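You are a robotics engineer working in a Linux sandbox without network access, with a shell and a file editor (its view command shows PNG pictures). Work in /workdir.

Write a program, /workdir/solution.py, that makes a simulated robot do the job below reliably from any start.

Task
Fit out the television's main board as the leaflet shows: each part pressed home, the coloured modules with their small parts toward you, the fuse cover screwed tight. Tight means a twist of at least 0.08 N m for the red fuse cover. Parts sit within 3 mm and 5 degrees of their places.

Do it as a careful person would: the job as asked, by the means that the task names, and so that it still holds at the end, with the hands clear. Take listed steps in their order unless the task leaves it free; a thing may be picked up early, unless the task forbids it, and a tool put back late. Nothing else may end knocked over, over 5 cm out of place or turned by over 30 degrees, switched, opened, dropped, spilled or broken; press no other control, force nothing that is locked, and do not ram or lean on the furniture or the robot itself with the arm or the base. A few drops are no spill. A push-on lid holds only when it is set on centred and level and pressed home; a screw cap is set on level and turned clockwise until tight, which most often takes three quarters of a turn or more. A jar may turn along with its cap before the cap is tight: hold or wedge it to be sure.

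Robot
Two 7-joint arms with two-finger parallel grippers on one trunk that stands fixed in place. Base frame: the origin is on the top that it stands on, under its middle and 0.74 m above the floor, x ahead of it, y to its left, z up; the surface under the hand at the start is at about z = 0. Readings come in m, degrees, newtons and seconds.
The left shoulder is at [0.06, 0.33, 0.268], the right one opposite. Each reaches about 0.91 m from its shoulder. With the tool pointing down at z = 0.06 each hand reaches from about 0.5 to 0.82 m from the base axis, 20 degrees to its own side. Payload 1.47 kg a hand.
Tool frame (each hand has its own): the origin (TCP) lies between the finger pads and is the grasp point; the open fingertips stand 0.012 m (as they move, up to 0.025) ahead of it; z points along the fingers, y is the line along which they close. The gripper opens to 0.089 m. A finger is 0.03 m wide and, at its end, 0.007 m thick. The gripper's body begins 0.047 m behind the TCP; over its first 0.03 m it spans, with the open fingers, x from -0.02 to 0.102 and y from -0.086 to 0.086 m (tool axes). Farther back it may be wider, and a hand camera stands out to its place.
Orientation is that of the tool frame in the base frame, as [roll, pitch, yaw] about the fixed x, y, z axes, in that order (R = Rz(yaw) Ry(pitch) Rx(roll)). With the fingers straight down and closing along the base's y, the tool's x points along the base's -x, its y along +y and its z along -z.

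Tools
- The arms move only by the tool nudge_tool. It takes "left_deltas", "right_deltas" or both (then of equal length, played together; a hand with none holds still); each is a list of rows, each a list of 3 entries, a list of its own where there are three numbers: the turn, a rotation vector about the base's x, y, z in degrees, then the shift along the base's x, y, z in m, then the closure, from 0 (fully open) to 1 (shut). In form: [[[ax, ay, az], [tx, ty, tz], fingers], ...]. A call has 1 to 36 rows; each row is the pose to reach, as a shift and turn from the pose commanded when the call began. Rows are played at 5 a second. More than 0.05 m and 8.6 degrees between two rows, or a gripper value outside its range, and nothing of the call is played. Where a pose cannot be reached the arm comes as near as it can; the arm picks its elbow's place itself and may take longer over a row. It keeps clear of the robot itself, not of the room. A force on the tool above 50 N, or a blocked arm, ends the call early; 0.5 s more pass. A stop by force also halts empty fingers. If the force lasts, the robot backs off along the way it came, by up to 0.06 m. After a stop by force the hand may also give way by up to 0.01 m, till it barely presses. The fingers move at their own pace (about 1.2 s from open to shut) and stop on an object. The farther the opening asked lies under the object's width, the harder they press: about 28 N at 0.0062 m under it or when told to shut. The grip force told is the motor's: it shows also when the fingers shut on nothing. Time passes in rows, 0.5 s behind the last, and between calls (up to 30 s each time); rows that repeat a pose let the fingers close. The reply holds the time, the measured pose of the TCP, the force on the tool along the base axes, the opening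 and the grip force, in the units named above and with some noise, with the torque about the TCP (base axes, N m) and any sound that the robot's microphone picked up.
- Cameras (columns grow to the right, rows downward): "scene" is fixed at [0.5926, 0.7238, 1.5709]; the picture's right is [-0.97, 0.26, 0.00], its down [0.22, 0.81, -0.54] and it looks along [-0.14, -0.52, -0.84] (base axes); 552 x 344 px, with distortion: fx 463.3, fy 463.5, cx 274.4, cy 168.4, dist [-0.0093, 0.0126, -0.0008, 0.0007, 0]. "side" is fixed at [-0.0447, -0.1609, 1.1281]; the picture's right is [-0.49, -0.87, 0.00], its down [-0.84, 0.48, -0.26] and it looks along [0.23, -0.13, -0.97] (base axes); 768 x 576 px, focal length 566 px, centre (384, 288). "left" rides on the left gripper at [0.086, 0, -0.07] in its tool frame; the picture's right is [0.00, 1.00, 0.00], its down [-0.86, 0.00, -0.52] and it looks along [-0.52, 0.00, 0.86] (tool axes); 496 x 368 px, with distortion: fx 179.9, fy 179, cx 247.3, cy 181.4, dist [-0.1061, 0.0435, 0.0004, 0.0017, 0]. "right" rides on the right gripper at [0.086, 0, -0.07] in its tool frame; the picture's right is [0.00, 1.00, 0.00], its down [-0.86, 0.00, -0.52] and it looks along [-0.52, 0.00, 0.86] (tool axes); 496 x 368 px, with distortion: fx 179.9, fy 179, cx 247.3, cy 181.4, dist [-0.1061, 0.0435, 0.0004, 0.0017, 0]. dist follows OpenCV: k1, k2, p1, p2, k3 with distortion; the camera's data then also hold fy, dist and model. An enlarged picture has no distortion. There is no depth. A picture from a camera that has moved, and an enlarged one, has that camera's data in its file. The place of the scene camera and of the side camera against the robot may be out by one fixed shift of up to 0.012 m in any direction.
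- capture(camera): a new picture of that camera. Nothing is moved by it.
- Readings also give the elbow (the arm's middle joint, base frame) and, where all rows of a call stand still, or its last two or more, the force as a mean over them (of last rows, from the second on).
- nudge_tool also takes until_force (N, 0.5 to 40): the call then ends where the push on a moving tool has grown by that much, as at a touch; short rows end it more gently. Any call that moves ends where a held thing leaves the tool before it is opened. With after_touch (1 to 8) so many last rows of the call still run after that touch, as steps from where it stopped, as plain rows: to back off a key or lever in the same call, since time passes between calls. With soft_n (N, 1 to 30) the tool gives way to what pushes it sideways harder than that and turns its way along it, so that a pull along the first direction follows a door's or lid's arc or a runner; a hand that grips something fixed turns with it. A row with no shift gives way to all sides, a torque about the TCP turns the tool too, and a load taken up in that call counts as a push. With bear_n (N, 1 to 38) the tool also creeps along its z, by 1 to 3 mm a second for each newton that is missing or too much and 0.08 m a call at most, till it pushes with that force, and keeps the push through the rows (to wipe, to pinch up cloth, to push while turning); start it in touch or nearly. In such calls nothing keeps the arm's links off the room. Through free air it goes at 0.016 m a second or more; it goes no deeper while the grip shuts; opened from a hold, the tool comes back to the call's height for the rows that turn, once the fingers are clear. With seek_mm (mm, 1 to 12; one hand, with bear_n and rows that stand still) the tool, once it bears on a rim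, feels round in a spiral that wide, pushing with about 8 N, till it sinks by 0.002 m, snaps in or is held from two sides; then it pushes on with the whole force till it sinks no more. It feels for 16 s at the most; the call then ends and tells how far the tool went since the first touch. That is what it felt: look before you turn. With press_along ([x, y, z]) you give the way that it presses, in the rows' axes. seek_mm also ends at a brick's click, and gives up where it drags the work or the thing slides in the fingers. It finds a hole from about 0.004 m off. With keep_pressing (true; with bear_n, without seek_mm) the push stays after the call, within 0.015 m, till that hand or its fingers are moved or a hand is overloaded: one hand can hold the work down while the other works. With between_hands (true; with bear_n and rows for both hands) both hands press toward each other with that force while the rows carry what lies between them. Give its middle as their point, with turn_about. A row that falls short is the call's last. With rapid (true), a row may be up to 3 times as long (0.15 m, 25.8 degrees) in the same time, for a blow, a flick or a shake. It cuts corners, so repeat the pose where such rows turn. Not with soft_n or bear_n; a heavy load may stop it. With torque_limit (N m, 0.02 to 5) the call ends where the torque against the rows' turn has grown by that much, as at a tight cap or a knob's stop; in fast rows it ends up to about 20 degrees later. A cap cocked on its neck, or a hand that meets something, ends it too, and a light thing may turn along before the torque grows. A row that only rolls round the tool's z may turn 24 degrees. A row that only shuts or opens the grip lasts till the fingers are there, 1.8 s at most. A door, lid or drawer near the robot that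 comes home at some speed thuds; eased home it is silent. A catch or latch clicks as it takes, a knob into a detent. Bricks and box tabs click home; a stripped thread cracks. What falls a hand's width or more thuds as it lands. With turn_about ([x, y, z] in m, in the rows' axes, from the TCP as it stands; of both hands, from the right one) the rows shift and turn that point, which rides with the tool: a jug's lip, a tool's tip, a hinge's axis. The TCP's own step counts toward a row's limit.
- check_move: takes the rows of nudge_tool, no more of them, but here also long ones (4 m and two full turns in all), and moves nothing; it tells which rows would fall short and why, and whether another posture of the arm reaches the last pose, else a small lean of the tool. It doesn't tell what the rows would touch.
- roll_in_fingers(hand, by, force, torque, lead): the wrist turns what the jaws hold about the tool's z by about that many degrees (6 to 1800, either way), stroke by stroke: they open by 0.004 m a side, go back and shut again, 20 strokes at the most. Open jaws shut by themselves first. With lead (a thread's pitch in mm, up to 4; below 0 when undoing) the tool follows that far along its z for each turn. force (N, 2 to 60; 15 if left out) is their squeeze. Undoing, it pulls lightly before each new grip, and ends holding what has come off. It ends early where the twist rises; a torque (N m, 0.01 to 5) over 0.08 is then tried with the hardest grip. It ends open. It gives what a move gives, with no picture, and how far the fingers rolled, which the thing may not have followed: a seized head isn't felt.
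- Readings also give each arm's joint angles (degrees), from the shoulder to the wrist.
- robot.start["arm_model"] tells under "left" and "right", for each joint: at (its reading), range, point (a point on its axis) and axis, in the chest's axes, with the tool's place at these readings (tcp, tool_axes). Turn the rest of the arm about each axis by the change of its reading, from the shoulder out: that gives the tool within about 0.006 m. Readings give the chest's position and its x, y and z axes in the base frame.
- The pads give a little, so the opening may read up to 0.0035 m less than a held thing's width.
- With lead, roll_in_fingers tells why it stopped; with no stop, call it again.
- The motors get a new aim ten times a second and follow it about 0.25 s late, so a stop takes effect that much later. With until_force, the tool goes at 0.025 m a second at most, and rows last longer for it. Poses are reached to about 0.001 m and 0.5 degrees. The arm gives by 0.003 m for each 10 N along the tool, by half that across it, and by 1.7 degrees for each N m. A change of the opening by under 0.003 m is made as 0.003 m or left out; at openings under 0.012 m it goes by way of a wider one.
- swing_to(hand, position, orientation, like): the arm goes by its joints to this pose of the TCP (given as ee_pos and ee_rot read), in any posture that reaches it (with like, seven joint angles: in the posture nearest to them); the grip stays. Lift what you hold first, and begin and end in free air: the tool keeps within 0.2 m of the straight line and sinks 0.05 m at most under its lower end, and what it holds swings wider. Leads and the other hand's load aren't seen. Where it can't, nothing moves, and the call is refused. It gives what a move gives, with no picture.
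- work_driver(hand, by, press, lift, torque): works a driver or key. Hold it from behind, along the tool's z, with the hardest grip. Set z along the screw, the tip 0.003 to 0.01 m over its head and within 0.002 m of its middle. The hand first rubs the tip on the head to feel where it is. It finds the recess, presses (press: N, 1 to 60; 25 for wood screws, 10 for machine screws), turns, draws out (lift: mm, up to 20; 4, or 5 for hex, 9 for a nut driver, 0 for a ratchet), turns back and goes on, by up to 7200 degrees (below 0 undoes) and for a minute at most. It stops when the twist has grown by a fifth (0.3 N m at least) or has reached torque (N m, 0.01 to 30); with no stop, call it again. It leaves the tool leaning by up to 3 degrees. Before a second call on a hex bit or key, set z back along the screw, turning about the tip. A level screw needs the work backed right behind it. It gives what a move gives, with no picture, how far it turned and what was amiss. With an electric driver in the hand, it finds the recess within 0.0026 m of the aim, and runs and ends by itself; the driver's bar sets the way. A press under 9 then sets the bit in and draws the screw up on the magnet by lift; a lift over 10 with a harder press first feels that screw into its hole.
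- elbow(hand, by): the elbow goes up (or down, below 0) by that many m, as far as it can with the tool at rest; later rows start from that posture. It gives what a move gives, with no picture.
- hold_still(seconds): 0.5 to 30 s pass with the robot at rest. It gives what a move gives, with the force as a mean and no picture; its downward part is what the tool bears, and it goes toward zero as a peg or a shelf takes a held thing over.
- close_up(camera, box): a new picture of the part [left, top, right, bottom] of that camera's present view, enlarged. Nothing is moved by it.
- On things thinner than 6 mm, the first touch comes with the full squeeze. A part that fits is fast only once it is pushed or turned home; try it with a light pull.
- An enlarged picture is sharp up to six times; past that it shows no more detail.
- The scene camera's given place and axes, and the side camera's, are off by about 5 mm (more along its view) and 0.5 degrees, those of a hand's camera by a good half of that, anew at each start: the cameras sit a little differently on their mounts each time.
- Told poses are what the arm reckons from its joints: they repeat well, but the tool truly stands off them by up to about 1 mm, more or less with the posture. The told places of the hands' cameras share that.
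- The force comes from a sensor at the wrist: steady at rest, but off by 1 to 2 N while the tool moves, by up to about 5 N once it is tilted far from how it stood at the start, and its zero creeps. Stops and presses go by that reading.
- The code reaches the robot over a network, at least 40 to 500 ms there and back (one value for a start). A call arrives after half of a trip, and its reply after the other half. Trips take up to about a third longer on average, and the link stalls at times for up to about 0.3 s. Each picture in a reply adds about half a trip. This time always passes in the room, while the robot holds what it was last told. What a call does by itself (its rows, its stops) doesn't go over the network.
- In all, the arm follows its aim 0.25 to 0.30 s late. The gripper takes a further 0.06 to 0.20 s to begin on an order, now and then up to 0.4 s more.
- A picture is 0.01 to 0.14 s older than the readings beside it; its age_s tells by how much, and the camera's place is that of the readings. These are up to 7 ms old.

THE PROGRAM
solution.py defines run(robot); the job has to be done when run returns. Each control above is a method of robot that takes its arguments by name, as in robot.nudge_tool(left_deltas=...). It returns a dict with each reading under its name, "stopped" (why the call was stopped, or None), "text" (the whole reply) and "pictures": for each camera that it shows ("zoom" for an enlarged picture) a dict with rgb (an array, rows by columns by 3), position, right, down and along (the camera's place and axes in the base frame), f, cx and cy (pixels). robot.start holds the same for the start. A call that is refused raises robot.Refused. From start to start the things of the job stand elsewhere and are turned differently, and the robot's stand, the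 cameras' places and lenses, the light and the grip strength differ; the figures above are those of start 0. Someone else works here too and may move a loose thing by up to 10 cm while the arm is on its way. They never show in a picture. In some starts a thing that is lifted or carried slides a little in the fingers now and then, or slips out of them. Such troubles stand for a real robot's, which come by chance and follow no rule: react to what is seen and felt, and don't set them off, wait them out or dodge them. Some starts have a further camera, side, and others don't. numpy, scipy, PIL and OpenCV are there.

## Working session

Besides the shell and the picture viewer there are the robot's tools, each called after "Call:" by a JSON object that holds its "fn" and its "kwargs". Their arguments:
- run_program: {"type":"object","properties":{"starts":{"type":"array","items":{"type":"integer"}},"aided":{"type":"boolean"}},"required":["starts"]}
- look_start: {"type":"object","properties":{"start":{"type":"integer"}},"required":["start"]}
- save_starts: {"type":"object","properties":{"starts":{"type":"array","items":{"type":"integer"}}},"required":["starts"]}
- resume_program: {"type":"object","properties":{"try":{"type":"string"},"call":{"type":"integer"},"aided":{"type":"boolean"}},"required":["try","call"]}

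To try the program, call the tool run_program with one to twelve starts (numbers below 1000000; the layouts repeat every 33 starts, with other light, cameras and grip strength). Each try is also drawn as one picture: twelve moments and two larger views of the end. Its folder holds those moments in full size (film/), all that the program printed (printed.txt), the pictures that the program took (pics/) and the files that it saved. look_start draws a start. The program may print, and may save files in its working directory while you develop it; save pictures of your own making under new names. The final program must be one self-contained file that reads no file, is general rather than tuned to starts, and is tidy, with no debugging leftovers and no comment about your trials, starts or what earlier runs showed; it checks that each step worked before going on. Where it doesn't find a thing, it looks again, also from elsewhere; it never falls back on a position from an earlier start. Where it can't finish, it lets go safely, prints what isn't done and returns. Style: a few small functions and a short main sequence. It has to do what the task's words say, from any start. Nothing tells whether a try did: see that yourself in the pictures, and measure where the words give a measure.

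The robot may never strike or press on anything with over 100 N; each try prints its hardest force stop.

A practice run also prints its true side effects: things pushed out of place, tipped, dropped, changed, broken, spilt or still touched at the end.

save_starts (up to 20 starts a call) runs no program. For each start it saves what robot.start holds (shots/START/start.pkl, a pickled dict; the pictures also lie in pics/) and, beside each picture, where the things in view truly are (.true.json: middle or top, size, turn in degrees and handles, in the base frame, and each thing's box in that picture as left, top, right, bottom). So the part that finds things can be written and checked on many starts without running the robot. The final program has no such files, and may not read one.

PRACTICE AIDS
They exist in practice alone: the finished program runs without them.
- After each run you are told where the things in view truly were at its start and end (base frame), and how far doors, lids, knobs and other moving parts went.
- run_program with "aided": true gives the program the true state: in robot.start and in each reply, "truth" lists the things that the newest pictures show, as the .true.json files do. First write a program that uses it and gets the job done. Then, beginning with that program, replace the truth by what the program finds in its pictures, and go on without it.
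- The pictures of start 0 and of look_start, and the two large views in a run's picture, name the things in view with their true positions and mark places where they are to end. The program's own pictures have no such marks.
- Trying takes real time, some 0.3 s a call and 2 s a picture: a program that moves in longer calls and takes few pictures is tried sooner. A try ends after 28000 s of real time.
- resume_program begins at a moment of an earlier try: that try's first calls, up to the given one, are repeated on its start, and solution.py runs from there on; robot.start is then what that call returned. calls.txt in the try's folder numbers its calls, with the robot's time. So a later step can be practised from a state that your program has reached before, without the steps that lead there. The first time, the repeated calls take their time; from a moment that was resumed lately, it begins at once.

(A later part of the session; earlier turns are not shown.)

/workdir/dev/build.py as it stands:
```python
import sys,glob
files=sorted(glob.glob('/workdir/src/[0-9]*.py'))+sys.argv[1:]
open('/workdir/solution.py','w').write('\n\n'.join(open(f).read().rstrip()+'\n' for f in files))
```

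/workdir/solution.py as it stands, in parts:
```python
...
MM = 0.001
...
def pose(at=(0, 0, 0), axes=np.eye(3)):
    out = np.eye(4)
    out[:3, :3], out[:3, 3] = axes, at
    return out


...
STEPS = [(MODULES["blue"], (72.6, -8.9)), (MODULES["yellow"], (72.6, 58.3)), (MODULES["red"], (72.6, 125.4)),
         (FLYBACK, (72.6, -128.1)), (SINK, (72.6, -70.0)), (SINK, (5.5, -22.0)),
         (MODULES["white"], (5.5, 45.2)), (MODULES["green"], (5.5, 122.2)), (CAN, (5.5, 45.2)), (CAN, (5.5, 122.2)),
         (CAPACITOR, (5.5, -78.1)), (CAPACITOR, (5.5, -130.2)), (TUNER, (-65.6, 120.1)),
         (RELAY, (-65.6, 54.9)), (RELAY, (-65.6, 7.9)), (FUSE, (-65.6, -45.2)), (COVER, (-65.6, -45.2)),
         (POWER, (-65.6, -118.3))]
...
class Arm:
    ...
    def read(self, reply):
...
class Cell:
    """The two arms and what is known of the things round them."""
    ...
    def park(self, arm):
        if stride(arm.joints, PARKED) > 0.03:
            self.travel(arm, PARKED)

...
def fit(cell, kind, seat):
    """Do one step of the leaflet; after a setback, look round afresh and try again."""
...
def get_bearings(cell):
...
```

```bash
cd /workdir && cat src/55_survey* src/60_plan*
```

```text
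# ---------------------------------------------------------------- looking round

def locate_bench(cell):
    """Find the board and the leaflet from high above; while the board doesn't show, look from other sides too."""
    sights = []
    for swivel in (0, 25, -25):
        for arm in cell.arms:
            cell.travel(arm, PARKED + swivel * np.eye(7)[0])
            view = cell.view(arm)
            rays = view.rays()
            x, y, _ = (view.eye - rays * view.eye[2] / np.minimum(rays[:, 2:], -1e-6)).T
            view.wood = arm.wood = np.median(view.tones[(x > 0.1) & (x < 0.55) & (np.abs(y) < 0.55)], axis=0)
            sights.append(Sight(view, cell.fixtures()))
        board, support = find_board(sights)
        if support > 0.25:
            break
    else:
        raise Setback("the board isn't to be seen")
    for sight in sights:
        sight.add([(SURROUNDS + TRAYS + BOARD, board)])
    cell.board, cell.leaflet = board, find_leaflet(board, sights)[0]


def calibrate(cell, arm):
    """Look at the board from four sides to learn how the arm's camera sits; returns the board's pose for this arm."""
    corners = apply(cell.board, lattice((-0.115, 0, 0.115), (-0.185, 0, 0.185), (0.03,)))
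    views = [cell.view(arm, corners) for heading in range(0, 360, 90) if cell.face(corners[4], heading, 18, 0.25, [arm])]
    if len(views) < 3:
        raise Setback(f"the {arm.side} camera can't get round the board")
    for shift, reaches in ((4, (3, 1.5, 0.8)), (1.5, (1.5, 0.8)), (1, (1, 0.8))):
        seen = []
        for view in views:
            view.pose = view.told @ arm.mount
            sights, T = [Sight(view, [(TABLE, cell.board)])], cell.board
            if shift > 2:
                T = climb(BOARD_SKIN, T[None], sights, spread([3, 3, 2], 0.3), keeps=(1, 2, 2, 2, 2, 1))[0]
            seen.append(align(BOARD, T, sights, spread(shift, 0.5), reaches)[0])
        arm.mount, cell.board = solve_mount(views, seen, cell.board)
    return cell.board


def floor_points(cell):
    """Points on all that a part could lie on within the arms' reach; on the board too once one has been lost."""
    bodies = [(STAND, np.eye(4)), (TABLE + SURROUNDS + TRAYS + FRAME, cell.board), (LEAFLET, cell.leaflet),
              *((part.kind.solids, part.pose) for part in cell.parts if part.home)]
    points, colour = floor_under(bodies, lattice(np.arange(-30, 850, 6), np.arange(-1100, 1100, 6)) * MM)
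    reach = np.hypot(points[:, 0] - 0.06, np.abs(points[:, 1]) - 0.33)
    return points[~np.isin(colour, (-1, UNKNOWN, PAPER)) & (reach < 0.8) & ((colour != CIRCUIT) | bool(cell.hints))]


def missing(cell, kinds=KINDS):
    """Those of the kinds of which a part's place isn't known."""
    known = [part.kind for part in cell.parts]
    return [kind for kind in kinds if known.count(kind) < KINDS[kind]]


def telling_headings(part):
    """The two sides from which a part shows which way round it is."""
    axis = part.pose[:3, 2] if abs(part.pose[2, 2]) < 0.7 else Y if part.kind.round else part.pose[:3, 0]
    heading = np.degrees(np.arctan2(axis[1], axis[0]))
    return heading + 12, heading + 168


def inspect(cell, guess, kinds):
    """Look closely, from two sides, at a guess; the part of those kinds that is there takes its place and is returned."""
    cell.forget(guess)
    part, sights, headings = guess, [], []
    while part and (fresh := [heading for heading in telling_headings(part)
                              if all(abs((heading - used + 180) % 360 - 180) > 50 for used in headings)]):
        headings += fresh
        for heading in fresh:
            if arm := cell.face(part.middle, heading, 34, 0.21, unlike=[sight.view.eye for sight in sights[-1:]]):
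                sights.append(Sight(cell.view(arm, around(part.middle, part.kind.radius + 22 * MM)), cell.bodies()))
        feet = floor_under([(TABLE + TRAYS + FRAME, cell.board)], part.middle[None])[0]
        part = recognise(missing(cell, kinds), part, feet, sights) if sights else None
    if part:
        cell.parts = [other for other in cell.parts if other.home or not other.overlaps(part)] + [part]
    return part


def take_stock(cell, view, floor, kinds, rests, visited):
    """Note the parts of those kinds that a view shows over the floor's points; returns which points it shows."""
    sight = Sight(view, cell.bodies(*cell.loose()))
    for part in cell.loose():
        gain, area = sight.judge(part.kind.skin, part.pose[None])[:, 0]
        if gain < -0.5 * area - 100:
            inspect(cell, part, KINDS)
    sight.add([(part.kind.solids, part.pose) for part in cell.loose()])
    shown = view.shows(floor, 30) & sight.sees(floor + 12 * MM * Z)
    while guess := pick_out(missing(cell, kinds), floor[shown], sight, rests, visited):
        visited.append(guess.middle)
        if part := inspect(cell, guess, kinds):
            sight.add([(part.kind.solids, part.pose)])
    return shown


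def look_closer(cell, target, heading, radius):
    arm = cell.face(target + 25 * MM * Z, heading, 23, 0.27)
    return arm and cell.view(arm, around(target, radius))


def search_racks(cell):
    for kinds, nests in RACKS:
        feet = apply(cell.board, np.array(nests) * MM)
        if missing(cell, kinds):
            if view := look_closer(cell, feet.mean(0), 160, np.ptp(feet, axis=0).max() / 2 + 50 * MM):
                take_stock(cell, view, feet, kinds, UPRIGHT, [])


def survey(cell, needed, seat):
    """Look for the parts whose places aren't known: in the racks, where one was lost, in its socket and all round."""
    search_racks(cell)
    floor, visited = floor_points(cell), []
    spots = floor[::17]
    apart = cdist(spots[:, :2], spots[:, :2])
    doubt = sum(weight * np.exp(-(np.linalg.norm((spots - centre)[:, :2], axis=1) / width) ** 2)
                for weight, centre, width in [(1, cell.board[:3, 3], 0.6), *((20, hint, 0.15) for hint in cell.hints)])
    for looks in range(45):
        if looks and not missing(cell) or looks >= 20 and cell.loose(needed):
            break
        if looks % 20 == 3 and cell.hints and missing(cell, [needed]):
            inspect(cell, Part(needed, seat), [needed])
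        if looks % 15 == 14:
            visited.clear()
        best = ((apart < 0.13) @ doubt).argmax()
        doubt[apart[best] < 0.1] *= 0.4
        if view := look_closer(cell, spots[best], RNG.uniform(0, 360), 0.15):
            doubt[take_stock(cell, view, floor, KINDS, ANY_REST, visited)[::17]] *= 0.05
    if not cell.loose(needed):
        cell.parts = [part for part in cell.parts if part.home]
        raise Setback(f"no {needed.name} is to be found")


def confirm(cell, part):
    """The part as a fresh look shows it."""
    found = inspect(cell, part, KINDS)
    if not found or found.kind is not part.kind:
        raise Setback(f"the {part.kind.name} isn't where it was")
    return found
# ---------------------------------------------------------------- planning how to move a part

PAD = 30 * MM
STEEPEST = 76           # degrees that the tool may lean as it takes or leaves a part on the bench
ASIDE = 3               # in place of a number of stopovers: the part is only to be got out into the open
STOPOVER_RESTS = UPRIGHT + LYING[:2]
COLUMN = np.array([0, 6, 12, 20, 30, 42, 56, 75]) * MM
BARE_BENCH = Obstacles([([block(WOOD, 4000, 4000, (-40, 0))], np.eye(4))], [])


def lean_of(T):
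    return angle(T[..., :3, 2], -Z)


def contact_patch(corners):
    """A part's width along y, and a grid over what flat fingers touch on both of those sides."""
    sides = [corners[sign * corners[:, 1] > (sign * corners[:, 1]).max() - 0.6 * MM] for sign in (1, -1)]
    low, high = np.max([side.min(0) for side in sides], 0), np.min([side.max(0) for side in sides], 0)
    xs, zs = (np.linspace(low[k], high[k], 2 + int((high[k] - low[k]) / (2 * MM))) for k in (0, 2))
    return round(np.ptp(corners[:, 1]), 4), lattice(xs, [(low[1] + high[1]) / 2], zs)


def grips(kind):
    """Firm ways to take a part: the tool's pose in its frame, the width held, a cost and a number for the direction."""
    frames = [*(kind.spins[:6] if kind.round else (np.eye(4), turn(Z, 90))), turn(X, 90)]
    for direction, (frame, lean, flip) in enumerate(itertools.product(frames, range(0, 360, 15), (0, 180))):
        width, patch = contact_patch(kind.corners @ frame[:3, :3])
        axes = (frame @ turn(Y, lean) @ turn(Z, flip))[:3, :3]
        points = apply(frame, patch) @ axes
        places = [(points[:, 0].mean() + aside, points[:, 2].min() + depth)
                  for aside, depth, _ in lattice((0, 6, -6), (9, 12, 15, 19, 24)) * MM]
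        if kind.thin and frame is frames[0]:
            places += corner_places(kind, patch, axes)
        for x, tip in places:
            held = points[(np.abs(points[:, 0] - x) < PAD / 2) & (points[:, 2] < tip)]
            firm = np.sqrt(held.var(0).sum()) if len(held) else 0
            if firm > (1.5 if kind.thin else 2) * MM and tip < points[:, 2].max() + 9 * MM:
                cost = 3 * MM / firm + 12 * np.linalg.norm(held.mean(0) - kind.middle @ axes)
                cost += 20 * abs(x - points[:, 0].mean())
                yield pose(axes @ [x, points[0, 1], tip - tip_ahead(width)], axes), width, cost, direction


def corner_places(kind, patch, axes):
    """Where the fingers' ends are, along the tool's x and z, when a corner of them all but meets the bench.

    That is how a thin part that lies flat is taken.
    """
    down = X * np.sign(axes[0, 2])
    corners = lattice([down[0] * (kind.half[0] - 1.1 * MM)], [0], np.unique(patch[:, 2])) @ axes
    return [(x - np.sign(down @ axes[:, 0]) * (PAD + MM) / 2, tip) for x, _, tip in corners]


def pinches(kind, T):
    """Makeshift ways to take a part where it lies, from any heading, given as for grips."""
    for direction, (yaw, lean, _) in enumerate(lattice(range(0, 360, 10), range(-60, 61, 15))):
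        axes = T[:3, :3].T @ (turn(Z, yaw) @ DOWN @ turn(Y, lean))[:3, :3]
        width, middle = np.ceil(np.ptp(kind.corners @ axes[:, 1]) / (2 * MM)) * 2 * MM, kind.middle @ axes
        for aside, beyond, _ in lattice((0, 6, -6, 12, -12), (8, 3, -2)) * MM:
            cost = 10 * (width - 2 * kind.half.min()) + 30 * abs(aside) + 40 * (8 * MM - beyond)
            if width < WIDEST - 14 * MM:
                yield pose(axes @ (middle + [aside, 0, beyond - tip_ahead(width)]), axes), width, cost, direction


def leeway_for(kind, stopovers):
    """The least clearance for the fingers."""
    return (0.7 if stopovers == ASIDE or kind.thin else 2) * MM


def squeeze(obstacles, poses, widths, least):
    """How tight it is to come down to each tool pose and shut there (inf if too tight), and the opening to come with."""
    costs, openings = np.full(len(poses), np.inf), np.zeros(len(poses))
    for width in np.unique(widths):
        some = np.flatnonzero((widths == width) & (lean_of(poses) < STEEPEST) & (np.abs(poses[:, 2, 1]) < 0.6))
        gaps = obstacles.hand_gaps(poses[some], hand_balls(width))
        for play, extra in ((1.5 * MM + least, 0.4), (7 * MM, 0)):
            for height in COLUMN:
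                some, gaps = some[gaps > least], gaps[gaps > least]
                gaps = np.minimum(gaps, obstacles.hand_gaps(backed_off(poses[some], height), hand_balls(width + 2 * play)))
            cost = np.where(gaps > least, extra + 80 * np.maximum(0, 5 * MM - gaps), np.inf)
            better = cost < costs[some]
            costs[some[better]], openings[some[better]] = cost[better], width + 2 * play
    return costs, openings


@dataclass
class Grasp:
    tool: np.ndarray    # the tool's pose in the part's frame
    width: float


@dataclass
class Stance:
    cost: float
    joints: np.ndarray  # the posture at cruising height
    opening: float
    pose: np.ndarray    # of the part


@dataclass
class Move:
    arm: Arm
    grasp: Grasp
    take: Stance
    put: Stance
    stopovers: int      # how often the part has still to be taken anew


@cache
def grip_table(kind):
    """The grips' columns, and how tight each is with the part in each of the rests on a bare bench."""
    tools, widths, costs, directions = map(np.array, zip(*grips(kind)))
    rests = [T @ tools for T in resting(kind, [0 * Z], STOPOVER_RESTS, 360)]
    tight = [squeeze(BARE_BENCH, T, widths, leeway_for(kind, 1))[0] + (lean_of(T) / 110) ** 2
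             + np.where(np.abs(T[:, 2, 1]) < 0.3, 0, np.inf) for T in rests]
    return tools, widths, costs, directions, np.array(tight)


def open_spots(cell, part, seat, whim):
    """A few places on the bench with room all round, near the part's way to its seat."""
    places = apply(cell.board, lattice(np.arange(-330, 380, 20), np.arange(-520, 480, 20)) * MM) * [1, 1, 0]
    things = Obstacles([(STAND, np.eye(4)), (SURROUNDS + TRAYS + FRAME, cell.board), (LEAFLET, cell.leaflet),
                        *cell.hulls(but=part)], MAST)
    room = things.gaps(places[:, None] + 5 * MM * Z, np.array([part.kind.radius + 15 * MM]))
    costs = (12 * (FAR - room) + 10 * (room < 0) + 15 * np.maximum(0, 0.17 - places[:, 0]) + 0.3 * whim * RNG.random(len(room))
             + 0.6 * sum(np.linalg.norm(places - end, axis=1) for end in (part.middle, seat[:3, 3])))
    for _ in range(14):
        spot = places[costs.argmin()]
        costs[np.linalg.norm(places - spot, axis=1) < 70 * MM] = np.inf
        yield spot


class Planner:
    """Finds how to bring a part to its seat, by way of other rests on the bench where one grasp won't do.

    With some whim it strays from the best choices, so that a second attempt differs from the first.
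    """

    def __init__(self, cell, part, seat, whim):
        kind = self.kind = part.kind
        self.arms, self.start, self.whim, self.seats = cell.arms, part.pose, whim, seat @ kind.spins
        self.obstacles = {arm: cell.obstacles(arm, cell.hulls(but=part)) for arm in cell.arms}
        self.things = Obstacles(cell.fixtures() + cell.hulls(but=part), MAST)
        tools, widths, costs, directions, tight = grip_table(kind)
        upright, seated = lean_of(tools) < kind.lean, costs + np.inf
        seated[upright] = (lean_of(tools[upright]) / 22) ** 2 + np.min(
            [squeeze(self.things, seat @ tools[upright], widths[upright], 2 * MM)[0] for seat in self.seats[:2]], 0)
        costs = costs + whim * RNG.random(len(costs))
        self.grips = [(tools, widths, costs + extra, directions) for extra in (seated, tight[0], tight.min(0))]
        spots = list(open_spots(cell, part, seat, whim))
        self.stops = resting(kind, spots, STOPOVER_RESTS, 30)
        self.asides = resting(kind, spots, [pose(axes=part.pose[:3, :3])], 30)
        self.onward = cache(lambda stop, stopovers: self.move(self.stops[stop], stopovers, enough=1))

    def stance(self, arm, T, grasp, tight, opening, near):
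        """How the arm comes down to the part's pose T from the posture near; None if it can't."""
        hand = hand_balls(opening, apply(inverse(grasp.tool), self.kind.corners[::3]))
        top = aloft(T @ grasp.tool, hand)
        gap = self.obstacles[arm].hand_gaps([top], hand)[0]
        if gap > 4 * MM and not arm.shuns(top) and not arm.shuns(T @ grasp.tool):
            reach = reachable(arm.side, [top, T @ grasp.tool], hand_balls(opening), self.obstacles[arm], near)
            return reach and Stance(tight + reach[0] + 150 * max(0, SAFE - gap), reach[1], opening, T)

    def delivery(self, arm, grasp, near, stopovers):
        """The best stance to end a carry with, or None."""
        goals = (self.seats, self.stops, self.stops, self.asides)[stopovers]
        tools = goals @ grasp.tool
        fit = np.flatnonzero((np.abs(tools[:, 2, 1]) < 0.3) & ((goals[:, 2, 2] > 0.9) | (stopovers > 1)))
        widths = np.full(len(fit), grasp.width)
        tight, openings = squeeze(self.things, tools[fit], widths, leeway_for(self.kind, stopovers))
        tight += 0.6 * fit / len(goals) * (stopovers > 0)
        stances = []
        for k in np.argsort(tight)[:min(60, np.isfinite(tight).sum())]:
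            stance = self.stance(arm, goals[fit[k]], grasp, tight[k], openings[k], near)
            if stance and (stopovers != 2 or self.onward(fit[k], 1)):
                stances.append((stance, fit[k]))
            if len(stances) >= (12, 10, 2, 6)[stopovers]:
                break
        stances.sort(key=lambda option: option[0].cost)
        return next((stance for stance, stop in stances if stopovers != 1 or self.onward(stop, 0)), None)

    def move(self, start, stopovers, enough):
        """The best move from the pose start after which the part has to be taken anew so many times, or None."""
        table = self.grips[stopovers] if stopovers < ASIDE else [np.array(c) for c in zip(*pinches(self.kind, start))]
        tools, widths, costs, directions = (column[np.isfinite(table[2])] for column in table)
        poses = start @ tools
        tight, openings = squeeze(self.things, poses, widths, leeway_for(self.kind, stopovers))
        costs = costs + tight + (lean_of(poses) / 70) ** 2 + 2 * poses[:, 2, 1] ** 2
        order = np.argsort(costs + self.whim * RNG.random(len(costs)))[:np.isfinite(tight).sum()]
        order = order[np.sort(np.unique(directions[order], return_index=True)[1])]
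        takes = []
        for k, arm in itertools.product(order, self.arms):
            grasp = Grasp(tools[k], widths[k])
            if len(takes) < 8 and (take := self.stance(arm, start, grasp, costs[k], openings[k], arm.joints)):
                takes.append((take, arm, grasp))
        moves = (Move(arm, grasp, take, put, stopovers) for take, arm, grasp in sorted(takes, key=lambda take: take[0].cost)
                 if (put := self.delivery(arm, grasp, take.joints, stopovers)))
        return min(itertools.islice(moves, enough), key=lambda move: move.take.cost + move.put.cost, default=None)

    def first_move(self, options=(0, 1, 2, ASIDE)):
        return next(filter(None, (self.move(self.start, option, (4, 2, 1, 2)[option]) for option in options)), None)

    def move_on(self, arm, options=(0, 1, 2, ASIDE)):
        """Where the arm should bring the part that it holds already."""
        for stopovers in options:
            if stopovers or lean_of(arm.grasp.tool) < self.kind.lean + 8:
                if put := self.delivery(arm, arm.grasp, arm.joints, stopovers):
                    return Move(arm, arm.grasp, None, put, stopovers)
        return None
```

```bash
cd /workdir && cat src/70_handle* src/75_fasten* src/80_job* src/90_main*; cat dev/s13.py
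```

```text
# ---------------------------------------------------------------- carrying a part

GIVE = 0.3 * MM         # how far the arm gives for each newton


def raised(T, height):
    return pose(height * Z) @ T


def sight_of(cell, arm, part):
    return Sight(cell.view(arm, around(part.middle, part.kind.radius + 18 * MM)), cell.bodies(part))


def take(cell, part, move):
    """Go to the part, make sure that it is still there, and grip it."""
    arm, kind, grasp = move.arm, part.kind, move.grasp
    cell.travel(arm, move.take.joints)
    arm.set_opening(WIDEST)
    sights = [sight_of(cell, arm, part)]
    fingers = apply(part.pose @ grasp.tool, finger_balls(WIDEST)[:, :3])
    height = apply(part.pose, kind.corners)[:, 2].max() - fingers[:, 2].min() + 15 * MM
    arm.set_opening(move.take.opening)
    arm.feel_way(backed_off(part.pose @ grasp.tool, height))
    sights.append(sight_of(cell, arm, part))
    T, support = align(kind.solids, part.pose, sights, spread([2, 2, 1], [1.5, 1.5, 3]), (2.5, 1.2, 0.8))
    if support < BARELY_SEEN or not colours_agree(kind, T, sights[1:]):
        raise Setback(f"the {kind.name} isn't where it was")
    part.pose = unspun(kind, T, part.pose)
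    arm.feel_way(part.pose @ grasp.tool)
    tool = centred(inverse(part.pose) @ arm.tcp, grasp.tool)
    arm.set_opening(0)
    firm = -4.5 * MM < arm.opening - grasp.width < 1.5 * MM
    if not firm and not (move.stopovers == ASIDE and arm.opening > kind.half.min()):
        arm.set_opening(move.take.opening)
        raise Setback(f"the fingers didn't close well on the {kind.name}")
    arm.part, arm.grasp = part, Grasp(tool, grasp.width if firm else arm.opening)


def centred(tool, planned):
    """The grasp once the fingers have squared the part up between them."""
    step = step_between(planned, tool)
    closing = planned[:3, 1]
    return displaced(planned, np.r_[step[:3] - closing * (step[:3] @ closing), closing * (step[3:] @ closing)])


def lift(cell, arm):
    """Raise the part to cruising height, after drawing it out from under the board's edge if need be."""
    hand, eaves = arm.hand(), Obstacles([(FRAME[:1], cell.board), (STAND, np.eye(4))], MAST)

    def room(T):
        return eaves.hand_gaps([raised(T, height) for height in COLUMN[1:]], hand).min()

    if room(arm.tcp) < 1 * MM:
        shifts = [pose(20 * MM * turn(Z, heading)[:3, 0] + 1 * MM * Z) for heading in range(0, 360, 30)]
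        arm.feel_way(max((shift @ arm.tcp for shift in shifts), key=room), force=12)
    cell.rise(arm, until_force=25)


def check_hold(cell, arm):
    """See how the part sits in the fingers, since it may have slid."""
    part, kind, axes = arm.part, arm.part.kind, arm.tcp[:3, :3]
    part.pose = expected = arm.tcp @ inverse(arm.grasp.tool)
    sights, pivot = [sight_of(cell, arm, part)], arm.tcp[:3, 3] + 15 * MM * axes[:, 2] - expected[:3, 3]
    fits = [align(kind.solids, expected, sights, spread([0.6, 0.4, 0.6], [0.4, 1.5, 0.4], axes, pivot), (1.5, 0.8, 0.5))]
    slid = climb(kind.skin, expected[None], sights, spread([4, 0, 4], [0, 8, 0], axes), keeps=(1, 6, 6, 5, 4, 4, 3))
    fits += [align(kind.solids, T, sights, spread([3, 0.4, 3], [0.4, 6, 0.4], axes, pivot), (3, 1.5, 0.8, 0.5))
             for T in (expected, *slid[:2])]

    def score(fit):
        slide = np.linalg.norm(apply(fit[0], kind.corners) - apply(expected, kind.corners), axis=1).mean()
        return fit[1] + 0.06 * (fit is fits[0]) - 0.01 * slide / MM

    part.pose = unspun(kind, max(fits, key=score)[0], expected)
    arm.grasp = Grasp(inverse(part.pose) @ arm.tcp, arm.grasp.width)


def touch_down(arm, floor, pace):
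    """Go down till something is felt, to the height floor at most; returns the force as it read before."""
    rest = arm.force
    arm.slide(raised(arm.tcp, floor - arm.tcp[2, 3]), pace, until_force=2.5)
    arm.shift(0 * Z)
    return rest


def let_go(cell, arm, opening, rest):
    """Take the push off, open the fingers and lift the hand away."""
    arm.shift(Z * max(0, arm.force[2] - rest[2] - 1) * GIVE)
    part, arm.part = arm.part, None
    part.pose = arm.tcp @ inverse(arm.grasp.tool)
    arm.set_opening(opening)
    cell.rise(arm)


def set_down(cell, arm, put):
    """Carry the part to a place on the bench and leave it there."""
    cell.travel(arm, put.joints)
    check_hold(cell, arm)
    tool = put.pose @ arm.grasp.tool
    arm.feel_way(aloft(tool, arm.hand()))
    arm.feel_way(raised(tool, 5 * MM))
    let_go(cell, arm, put.opening, touch_down(arm, tool[2, 3] - 7 * MM, 1 * MM))
# ---------------------------------------------------------------- making a part fast

FITTED = np.array([3 * MM, 3 * MM, 5])      # how far a part may be from its seat: across, in height and in degrees
FEELERS = [radius * MM * turn(Z, heading)[:3, 0] for radius, heading in
           [(0, 0), *itertools.product((1.1, 2.2), (0, 180, 90, 270, 45, 225, 135, 315))]]


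def socket_sight(cell, arm, seat):
    sight = Sight(cell.view(arm, around(seat[:3, 3] + 8 * MM * Z, 70 * MM)), cell.bodies(arm.part))
    sight.add([(arm.part.kind.solids, arm.tcp @ inverse(arm.grasp.tool))])
    return sight


def line_up(cell, arm, seat, sights):
    """Bring the part just over its socket; returns the tool's pose once the part is home."""
    kind = arm.part.kind
    height = (kind.mouth - kind.seat) * MM
    arm.feel_way(raised(seat @ arm.grasp.tool, height + 14 * MM))
    check_hold(cell, arm)
    sights, pivot = [*sights, socket_sight(cell, arm, seat)], seat[:3, 3] - cell.board[:3, 3]
    board, support = max((align(BOARD, cell.board, sights, spread(shift, 0.15, pivot=pivot), reaches)
                          for shift, reaches in ((1.2, (2, 1, 0.6)), (2.5, (4, 2, 1, 0.6)))), key=lambda fit: fit[1])
    if support < BARELY_SEEN:
        raise Setback(f"the socket for the {kind.name} isn't to be seen")
    home = pose(apply(board @ inverse(cell.board), seat[:3, 3]), seat[:3, :3]) @ arm.grasp.tool
    arm.feel_way(raised(home, height + 4 * MM))
    return home


def press(arm, rest, floor, force, rim=np.inf):
    """Push on in small steps, yielding sideways, till a snap, that force or the height floor; then take the push off.

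    A part that stands fast above the height rim has missed its socket, and isn't forced.
    """
    start, ordered, touch = arm.tcp[:3, 3], np.zeros(3), arm.tcp[2, 3]
    while not arm.snapped and (push := arm.force[2] - rest[2]) < force and arm.tcp[2, 3] > floor:
        if push < 4:
            touch = arm.tcp[2, 3]
        if push > 14 and arm.tcp[2, 3] > max(rim, touch - 1 * MM):
            break
        step = (0.25 * MM * (arm.force - rest) + 0.6 * (start - arm.tcp[:3, 3])) * [1, 1, 0] - 2 * MM * Z
        arm.shift(step)
        ordered += step
        if arm.stopped:
            return
    arm.shift(arm.tcp[:3, 3] - start - ordered)


def push_in(arm, home, offsets, gently):
    """Press the part down at each offset in turn till it enters its socket; returns the force as it reads at rest."""
    kind = arm.part.kind
    floor, inside = home[2, 3] - 3 * MM, home[2, 3] + kind.entry * MM
    for offset in offsets:
        arm.slide(pose(offset + (arm.tcp[2, 3] - home[2, 3]) * Z) @ home)
        rest = touch_down(arm, floor, 2 * MM)
        press(arm, rest, floor, kind.push, inside if gently else np.inf)
        if arm.snapped or arm.tcp[2, 3] < inside:
            break
        arm.shift(4 * MM * Z)
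    return rest


def insert(cell, arm, put):
    """Carry the part to its socket and make it fast there, or leave it standing there to be pressed or screwed home."""
    part, kind = arm.part, arm.part.kind
    cell.travel(arm, put.joints)
    sights, arm.snapped = [socket_sight(cell, arm, put.pose)], False
    for attempt, feelers in enumerate((9, 1, 17, 5)):
        home = line_up(cell, arm, put.pose, sights)
        rest = push_in(arm, home, FEELERS[:feelers], gently=attempt % 2 == 0)
        done = arm.tcp[2, 3] < home[2, 3] + kind.entry * MM
        if kind.snaps:
            done = arm.snapped or done and attempt >= (3 if kind in MODULES.values() else 1)
        if done:
            let_go(cell, arm, put.opening, rest)
            part.pose = put.pose
            part.home = arm.snapped if kind.snaps else kind is not COVER and looks_seated(cell, arm, part)
            return
        cell.rise(arm, until_force=25)
    raise Setback(f"the {kind.name} doesn't go in")


def misfit(kind, T, seat):
    """How far a pose is from the seat: across and in height, and in degrees."""
    T = unspun(kind, T, seat)
    step = min((step_between(seat @ spin, T) for spin in kind.spins), key=lambda step: step[3:] @ step[3:])
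    return np.array([np.linalg.norm(step[:2]), abs(step[2]), np.degrees(np.linalg.norm(step[3:]))])


def looks_seated(cell, arm, part):
    """Whether the hand's camera, from where it is, sees the part in the place where it should be."""
    sights = [sight_of(cell, arm, part)]
    T, support = align(part.kind.solids, part.pose, sights, spread([1, 1, 2], 2), (2.5, 1.2, 0.8))
    return support > BARELY_SEEN and colours_agree(part.kind, T, sights) and (misfit(part.kind, T, part.pose) < FITTED).all()


def press_with_fingertips(cell, part, seat):
    """Press home a part that stands in its socket; tells whether it went all the way."""
    hand, top, options = hand_balls(0.0), apply(seat, 2 * part.kind.middle) + tip_ahead(0) * Z, []
    for arm, yaw in itertools.product(cell.arms, range(0, 360, 30)):
        T, obstacles = pose(top) @ turn(Z, yaw) @ DOWN, cell.obstacles(arm, cell.hulls(but=part))
        if obstacles.hand_gaps([T], hand)[0] > 2 * MM:
            if reach := reachable(arm.side, [aloft(T, hand), T], hand, obstacles, arm.joints):
                options.append((*reach, arm, T))
    if not options:
        return False
    _, joints, arm, T = min(options, key=lambda option: option[0])
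    cell.travel(arm, joints)
    arm.set_opening(0)
    arm.feel_way(raised(T, part.pose[2, 3] - seat[2, 3] + 6 * MM))
    arm.snapped = False
    press(arm, touch_down(arm, top[2] - 3 * MM, 2 * MM), top[2] - 3 * MM, part.kind.push + 3)
    down = arm.snapped or abs(arm.tcp[2, 3] - top[2]) < 2 * MM
    cell.rise(arm)
    return down


def tighten(cell, part, seat):
    """Screw down the cover that stands on its holder; tells whether it came tight in its place."""
    part.pose = raised(seat, part.pose[2, 3] - seat[2, 3])
    if not (move := Planner(cell, part, seat, 0).first_move([0])):
        raise Setback(f"the {part.kind.name} can't be got at")
    take(cell, part, move)
    arm = move.arm
    arm.part, part.pose = None, seat
    with suppress(Setback):
        for _ in range(3):
            arm.call("roll_in_fingers", hand=arm.side, by=1500, force=20, torque=0.14, lead=2)
            if arm.stopped:
                break
    tight = "torque asked for" in (arm.stopped or "")
    arm.set_opening(move.take.opening)
    cell.rise(arm)
    return tight and looks_seated(cell, arm, part)
# ---------------------------------------------------------------- the job

def deliver(cell, part, move, seat, whim):
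    """Bring the held part where the move ends, or else somewhere safe; the hand is empty afterwards."""
    arm = move.arm
    for attempt in range(1, 6):
        try:
            lift(cell, arm)
            return (set_down if move.stopovers else insert)(cell, arm, move.put)
        except Setback:
            if not arm.part:
                raise
            move = Planner(cell, part, seat, whim + attempt).move_on(arm, (0, 1, 2, ASIDE)[attempt // 2:]) or move
    let_go(cell, arm, arm.opening + 8 * MM, touch_down(arm, 0, 5 * MM))
    raise Setback(f"the {part.kind.name} can't be brought anywhere")


def carry(cell, part, move, seat, whim):
    """Make the move, unless there is no way to the part; if it goes wrong, the part's place is no longer known."""
    try:
        take(cell, part, move)
        deliver(cell, part, move, seat, whim)
    except NoWay:
        pass
    except Setback:
        cell.forget(part)
        raise


def make_room(cell, part, seat, whim):
    """Put aside a loose neighbour that hems the part in."""
    for other in sorted(cell.loose(), key=lambda other: np.linalg.norm(other.middle - part.middle))[1:4]:
        if np.linalg.norm(other.middle - part.middle) < 0.13:
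            other = confirm(cell, other)
            if move := Planner(cell, other, seat, whim).first_move([ASIDE]):
                carry(cell, other, move, seat, whim)
                return confirm(cell, other)
    raise Setback(f"the {part.kind.name} can't be got at")


def fetch(cell, kind, seat, whim):
    """Bring a part of that kind home, in as many moves as it takes."""
    part = min(cell.loose(kind), key=lambda part: np.linalg.norm(part.middle - seat[:3, 3]) + 0.3 * whim * RNG.random())
    pressed = False
    for _ in range(8):
        part = confirm(cell, part)
        in_socket = (misfit(kind, part.pose, seat) < [4 * MM, (kind.mouth - kind.seat + 1.5) * MM, 10]).all()
        if in_socket and kind is COVER:
            part.home = tighten(cell, part, seat)
        elif in_socket and not pressed:
            pressed, part.home = True, press_with_fingertips(cell, part, seat)
        elif move := Planner(cell, part, seat, whim).first_move():
            carry(cell, part, move, seat, whim)
        else:
            make_room(cell, part, seat, whim)
        if part.home:
            part.pose = seat
            return
    raise Setback(f"the {kind.name} won't stay where it is put")


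def fit(cell, kind, seat):
    """Do one step of the leaflet; after a setback, look round afresh and try again."""
    for attempt in range(12):
        if attempt % 4 == 0:
            for arm in cell.arms:
                arm.barred.clear()
        try:
            if attempt or not cell.loose(kind):
                survey(cell, kind, seat)
            return fetch(cell, kind, seat, whim=0.3 * attempt)
        except Setback as setback:
            trouble = setback
    raise trouble


def get_bearings(cell):
    for _ in range(3):
        try:
            locate_bench(cell)
            boards = [calibrate(cell, arm) for arm in cell.arms]
            cell.board = displaced(boards[0], step_between(*boards) / 2)
            for arm, board in zip(cell.arms, boards):
                arm.offset += (cell.board - board)[:3, 3]
            return
        except Setback as setback:
            trouble = setback
    raise trouble
def run(robot):
    cell, steps = Cell(robot), list(STEPS)
    try:
        get_bearings(cell)
        while steps:
            kind, at = steps[0]
            fit(cell, kind, cell.board @ pose(np.r_[at, kind.seat] * MM))
            steps.pop(0)
    except Setback as setback:
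        print(f"Stopped: {setback}. Not fitted: {', '.join(kind.name for kind, _ in steps)}.")
    for arm in cell.arms:
        with suppress(Setback):
            cell.park(arm)
# survey only
def _run(robot):
    cell=Cell(robot); get_bearings(cell); survey(cell,STEPS[0][0],cell.board)
    P('FINAL',[k.name for k in missing(cell)]); pickle.dump([(q.kind.name,q.pose) for q in cell.parts],open('parts.pkl','wb'))
```

```bash
cd /workdir && cat > dev/s14.py <<'EOF'
# fuse and cover only
STEPS_ALL=list(STEPS)
def _run(robot):
    cell=Cell(robot); get_bearings(cell)
    for kind,at in STEPS[15:17]:
        fit(cell,kind,cell.board @ pose(np.r_[at, kind.seat] * MM))
    for arm in cell.arms: cell.park(arm)
EOF
python3 dev/build.py dev/hooks.py dev/keep.py dev/s14.py && python3 -c "import ast;ast.parse(open('solution.py').read())"
```

```text
(no output)
```

Call:
{"fn": "run_program", "kwargs": {"starts": [363,375,372,368], "aided": true}}

```text
start 363: the program ran to its end; ended at 756 s after 370 calls; force stops 0; side effects: none; picture: runs/024_start363/film.png
truly, at the start (base frame, m): long fuse middle [0.237, -0.675, 0.022], turned -90.0 degrees; copper shield can middle [0.037, -0.096, 0.027], turned 6.0 degrees; copper shield can middle [0.466, -0.112, 0.027], turned -21.0 degrees; red plug-in module middle [0.297, -0.008, 0.032], turned -90.0 degrees; yellow plug-in module middle [0.237, 0.078, 0.032], turned -90.0 degrees; blue plug-in module middle [0.357, 0.078, 0.032], turned -90.0 degrees; green plug-in module middle [0.357, -0.008, 0.032], turned -90.0 degrees; white plug-in module middle [0.297, 0.078, 0.032], turned -90.0 degrees; tuner module middle [0.44, 0.119, 0.009], turned 94.0 degrees; orange relay middle [0.094, -0.433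, 0.009], turned 73.0 degrees; orange relay middle [0.557, -0.543, 0.009], turned 178.0 degrees; flyback transformer middle [0.529, -0.655, 0.016], turned -70.0 degrees; power transformer middle [0.116, -0.67, 0.018], turned -19.0 degrees; smoothing capacitor middle [0.325, -0.511, 0.012], turned -81.0 degrees; smoothing capacitor middle [0.464, -0.471, 0.012], turned 134.0 degrees; heat sink middle [0.456, -0.244, 0.009], turned 50.0 degrees
truly, at the end (base frame, m): copper shield can middle [0.037, -0.096, 0.027], turned 6.0 degrees; copper shield can middle [0.466, -0.112, 0.027], turned -21.0 degrees; red plug-in module middle [0.297, -0.008, 0.032], turned -90.0 degrees; yellow plug-in module middle [0.237, 0.078, 0.032], turned -90.0 degrees; blue plug-in module middle [0.357, 0.078, 0.032], turned -90.0 degrees; green plug-in module middle [0.357, -0.008, 0.032], turned -90.0 degrees; white plug-in module middle [0.297, 0.078, 0.032], turned -90.0 degrees; tuner module middle [0.44, 0.119, 0.009], turned 94.0 degrees; orange relay middle [0.094, -0.433, 0.009], turned 73.0 degrees; orange relay middle [0.557, -0.543, 0.009], turned 178.0 degrees; flyback transformer middle [0.529, -0.655, 0.016], turned -70.0 degrees; power transformer middle [0.116, -0.67, 0.018], turned -19.0 degrees; smoothing capacitor middle [0.325, -0.511, 0.012], turned -81.0 degrees; smoothing capacitor middle [0.464, -0.471, 0.012], turned 134.0 degrees; heat sink middle [0.456, -0.244, 0.009], turned 50.0 degrees; heat sink middle [0.455, -0.362, 0.009], turned 158.0 degrees

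start 375: the program ran to its end; ended at 746 s after 346 calls; force stops 0; side effects: none; picture: runs/024_start375/film.png
truly, at the start (base frame, m): copper shield can middle [0.444, -0.1, 0.027], turned -49.0 degrees; copper shield can middle [0.439, 0.11, 0.027], turned 140.0 degrees; red plug-in module middle [0.297, 0.092, 0.032], turned -90.0 degrees; yellow plug-in module middle [0.237, 0.178, 0.032], turned -90.0 degrees; blue plug-in module middle [0.357, 0.178, 0.032], turned -90.0 degrees; green plug-in module middle [0.357, 0.092, 0.032], turned -90.0 degrees; white plug-in module middle [0.297, 0.178, 0.032], turned -90.0 degrees; tuner module middle [0.545, 0.16, 0.009], turned 12.0 degrees; orange relay middle [0.394, -0.45, 0.009], turned 132.0 degrees; orange relay middle [0.2, -0.392, 0.009], turned -81.0 degrees; flyback transformer middle [0.454, -0.234, 0.016], turned -59.0 degrees; power transformer middle [0.155, -0.491, 0.018], turned 142.0 degrees; smoothing capacitor middle [0.453, -0.456, 0.012], turned -89.0 degrees; smoothing capacitor middle [0.232, -0.635, 0.013], turned -85.0 degrees; heat sink middle [0.502, -0.615, 0.009], turned -176.0 degrees; heat sink middle [0.051, -0.587, 0.009], turned 146.0 degrees
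truly, at the end (base frame, m): copper shield can middle [0.444, -0.1, 0.027], turned -49.0 degrees; copper shield can middle [0.439, 0.11, 0.027], turned 140.0 degrees; red plug-in module middle [0.297, 0.092, 0.032], turned -90.0 degrees; yellow plug-in module middle [0.237, 0.178, 0.032], turned -90.0 degrees; blue plug-in module middle [0.357, 0.178, 0.032], turned -90.0 degrees; green plug-in module middle [0.357, 0.092, 0.032], turned -90.0 degrees; white plug-in module middle [0.297, 0.178, 0.032], turned -90.0 degrees; tuner module middle [0.545, 0.16, 0.009], turned 12.0 degrees; orange relay middle [0.394, -0.45, 0.009], turned 132.0 degrees; orange relay middle [0.2, -0.392, 0.009], turned -81.0 degrees; flyback transformer middle [0.454, -0.234, 0.016], turned -59.0 degrees; power transformer middle [0.155, -0.491, 0.018], turned 142.0 degrees; smoothing capacitor middle [0.453, -0.456, 0.012], turned -89.0 degrees; smoothing capacitor middle [0.232, -0.635, 0.013], turned -85.0 degrees; heat sink middle [0.502, -0.615, 0.009], turned -176.0 degrees; heat sink middle [0.051, -0.587, 0.009], turned 146.0 degrees

start 372: the program ran to its end; ended at 753 s after 429 calls; force stops 0; side effects: none; picture: runs/024_start372/film.png
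truly, at the start (base frame, m): long fuse middle [0.187, -0.325, 0.022], turned -90.0 degrees; copper shield can middle [0.394, 0.371, 0.027], turned -27.0 degrees; copper shield can middle [0.387, 0.502, 0.027], turned -118.0 degrees; red plug-in module middle [0.247, 0.342, 0.032], turned -90.0 degrees; yellow plug-in module middle [0.187, 0.428, 0.032], turned -90.0 degrees; blue plug-in module middle [0.307, 0.428, 0.032], turned -90.0 degrees; green plug-in module middle [0.307, 0.342, 0.032], turned -90.0 degrees; white plug-in module middle [0.247, 0.428, 0.032], turned -90.0 degrees; tuner module middle [0.256, 0.514, 0.009], turned 167.0 degrees; orange relay middle [0.225, -0.269, 0.015], turned 122.0 degrees; orange relay middle [0.218, -0.141, 0.009], turned 47.0 degrees; flyback transformer middle [0.397, 0.095, 0.016], turned 72.0 degrees; power transformer middle [0.381, -0.297, 0.018], turned 36.0 degrees; smoothing capacitor middle [0.503, -0.339, 0.012], turned 60.0 degrees; smoothing capacitor middle [0.377, -0.162, 0.012], turned 163.0 degrees; heat sink middle [0.108, 0.063, 0.009], turned 31.0 degrees
truly, at the end (base frame, m): copper shield can middle [0.394, 0.371, 0.027], turned -27.0 degrees; copper shield can middle [0.387, 0.502, 0.027], turned -118.0 degrees; red plug-in module middle [0.247, 0.342, 0.032], turned -90.0 degrees; yellow plug-in module middle [0.187, 0.428, 0.032], turned -90.0 degrees; blue plug-in module middle [0.307, 0.428, 0.032], turned -90.0 degrees; green plug-in module middle [0.307, 0.342, 0.032], turned -90.0 degrees; white plug-in module middle [0.247, 0.428, 0.032], turned -90.0 degrees; tuner module middle [0.256, 0.514, 0.009], turned 167.0 degrees; orange relay middle [0.225, -0.269, 0.015], turned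 122.0 degrees; orange relay middle [0.218, -0.141, 0.009], turned 47.0 degrees; flyback transformer middle [0.397, 0.095, 0.016], turned 72.0 degrees; power transformer middle [0.381, -0.297, 0.018], turned 36.0 degrees; smoothing capacitor middle [0.503, -0.339, 0.012], turned 60.0 degrees; smoothing capacitor middle [0.377, -0.162, 0.012], turned 163.0 degrees; heat sink middle [0.108, 0.063, 0.009], turned 31.0 degrees; heat sink middle [0.055, -0.14, 0.009], turned 93.0 degrees

start 368: the program ran to its end; ended at 670 s after 357 calls; force stops 0; side effects: none; picture: runs/024_start368/film.png
truly, at the start (base frame, m): long fuse middle [0.287, -0.475, 0.022], turned -90.0 degrees; copper shield can middle [0.188, 0.281, 0.027], turned -161.0 degrees; copper shield can middle [0.481, 0.196, 0.027], turned 1.0 degrees; red plug-in module middle [0.347, 0.192, 0.032], turned -90.0 degrees; yellow plug-in module middle [0.287, 0.278, 0.032], turned -90.0 degrees; blue plug-in module middle [0.407, 0.278, 0.032], turned -90.0 degrees; green plug-in module middle [0.407, 0.192, 0.032], turned -90.0 degrees; white plug-in module middle [0.347, 0.278, 0.032], turned -90.0 degrees; tuner module middle [0.212, -0.07, 0.009], turned 152.0 degrees; orange relay middle [0.434, -0.411, 0.009], turned 15.0 degrees; orange relay middle [0.188, -0.542, 0.009], turned 151.0 degrees; flyback transformer middle [0.607, -0.417, 0.016], turned 110.0 degrees; power transformer middle [0.523, -0.312, 0.018], turned 167.0 degrees; smoothing capacitor middle [0.493, -0.456, 0.012], turned -51.0 degrees; smoothing capacitor middle [0.216, -0.195, 0.012], turned -99.0 degrees; heat sink middle [0.422, -0.537, 0.009], turned -61.0 degrees
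truly, at the end (base frame, m): long fuse middle [0.294, -0.135, 0.046], turned -32.0 degrees; copper shield can middle [0.188, 0.281, 0.027], turned -161.0 degrees; copper shield can middle [0.481, 0.196, 0.027], turned 1.0 degrees; red plug-in module middle [0.347, 0.192, 0.032], turned -90.0 degrees; yellow plug-in module middle [0.287, 0.278, 0.032], turned -90.0 degrees; blue plug-in module middle [0.407, 0.278, 0.032], turned -90.0 degrees; green plug-in module middle [0.407, 0.192, 0.032], turned -90.0 degrees; white plug-in module middle [0.347, 0.278, 0.032], turned -90.0 degrees; tuner module middle [0.212, -0.07, 0.009], turned 152.0 degrees; orange relay middle [0.434, -0.411, 0.009], turned 15.0 degrees; orange relay middle [0.188, -0.542, 0.009], turned 151.0 degrees; flyback transformer middle [0.607, -0.417, 0.016], turned 110.0 degrees; power transformer middle [0.523, -0.312, 0.018], turned 167.0 degrees; smoothing capacitor middle [0.493, -0.456, 0.012], turned -51.0 degrees; smoothing capacitor middle [0.216, -0.195, 0.012], turned -99.0 degrees; heat sink middle [0.422, -0.537, 0.009], turned -61.0 degrees
```

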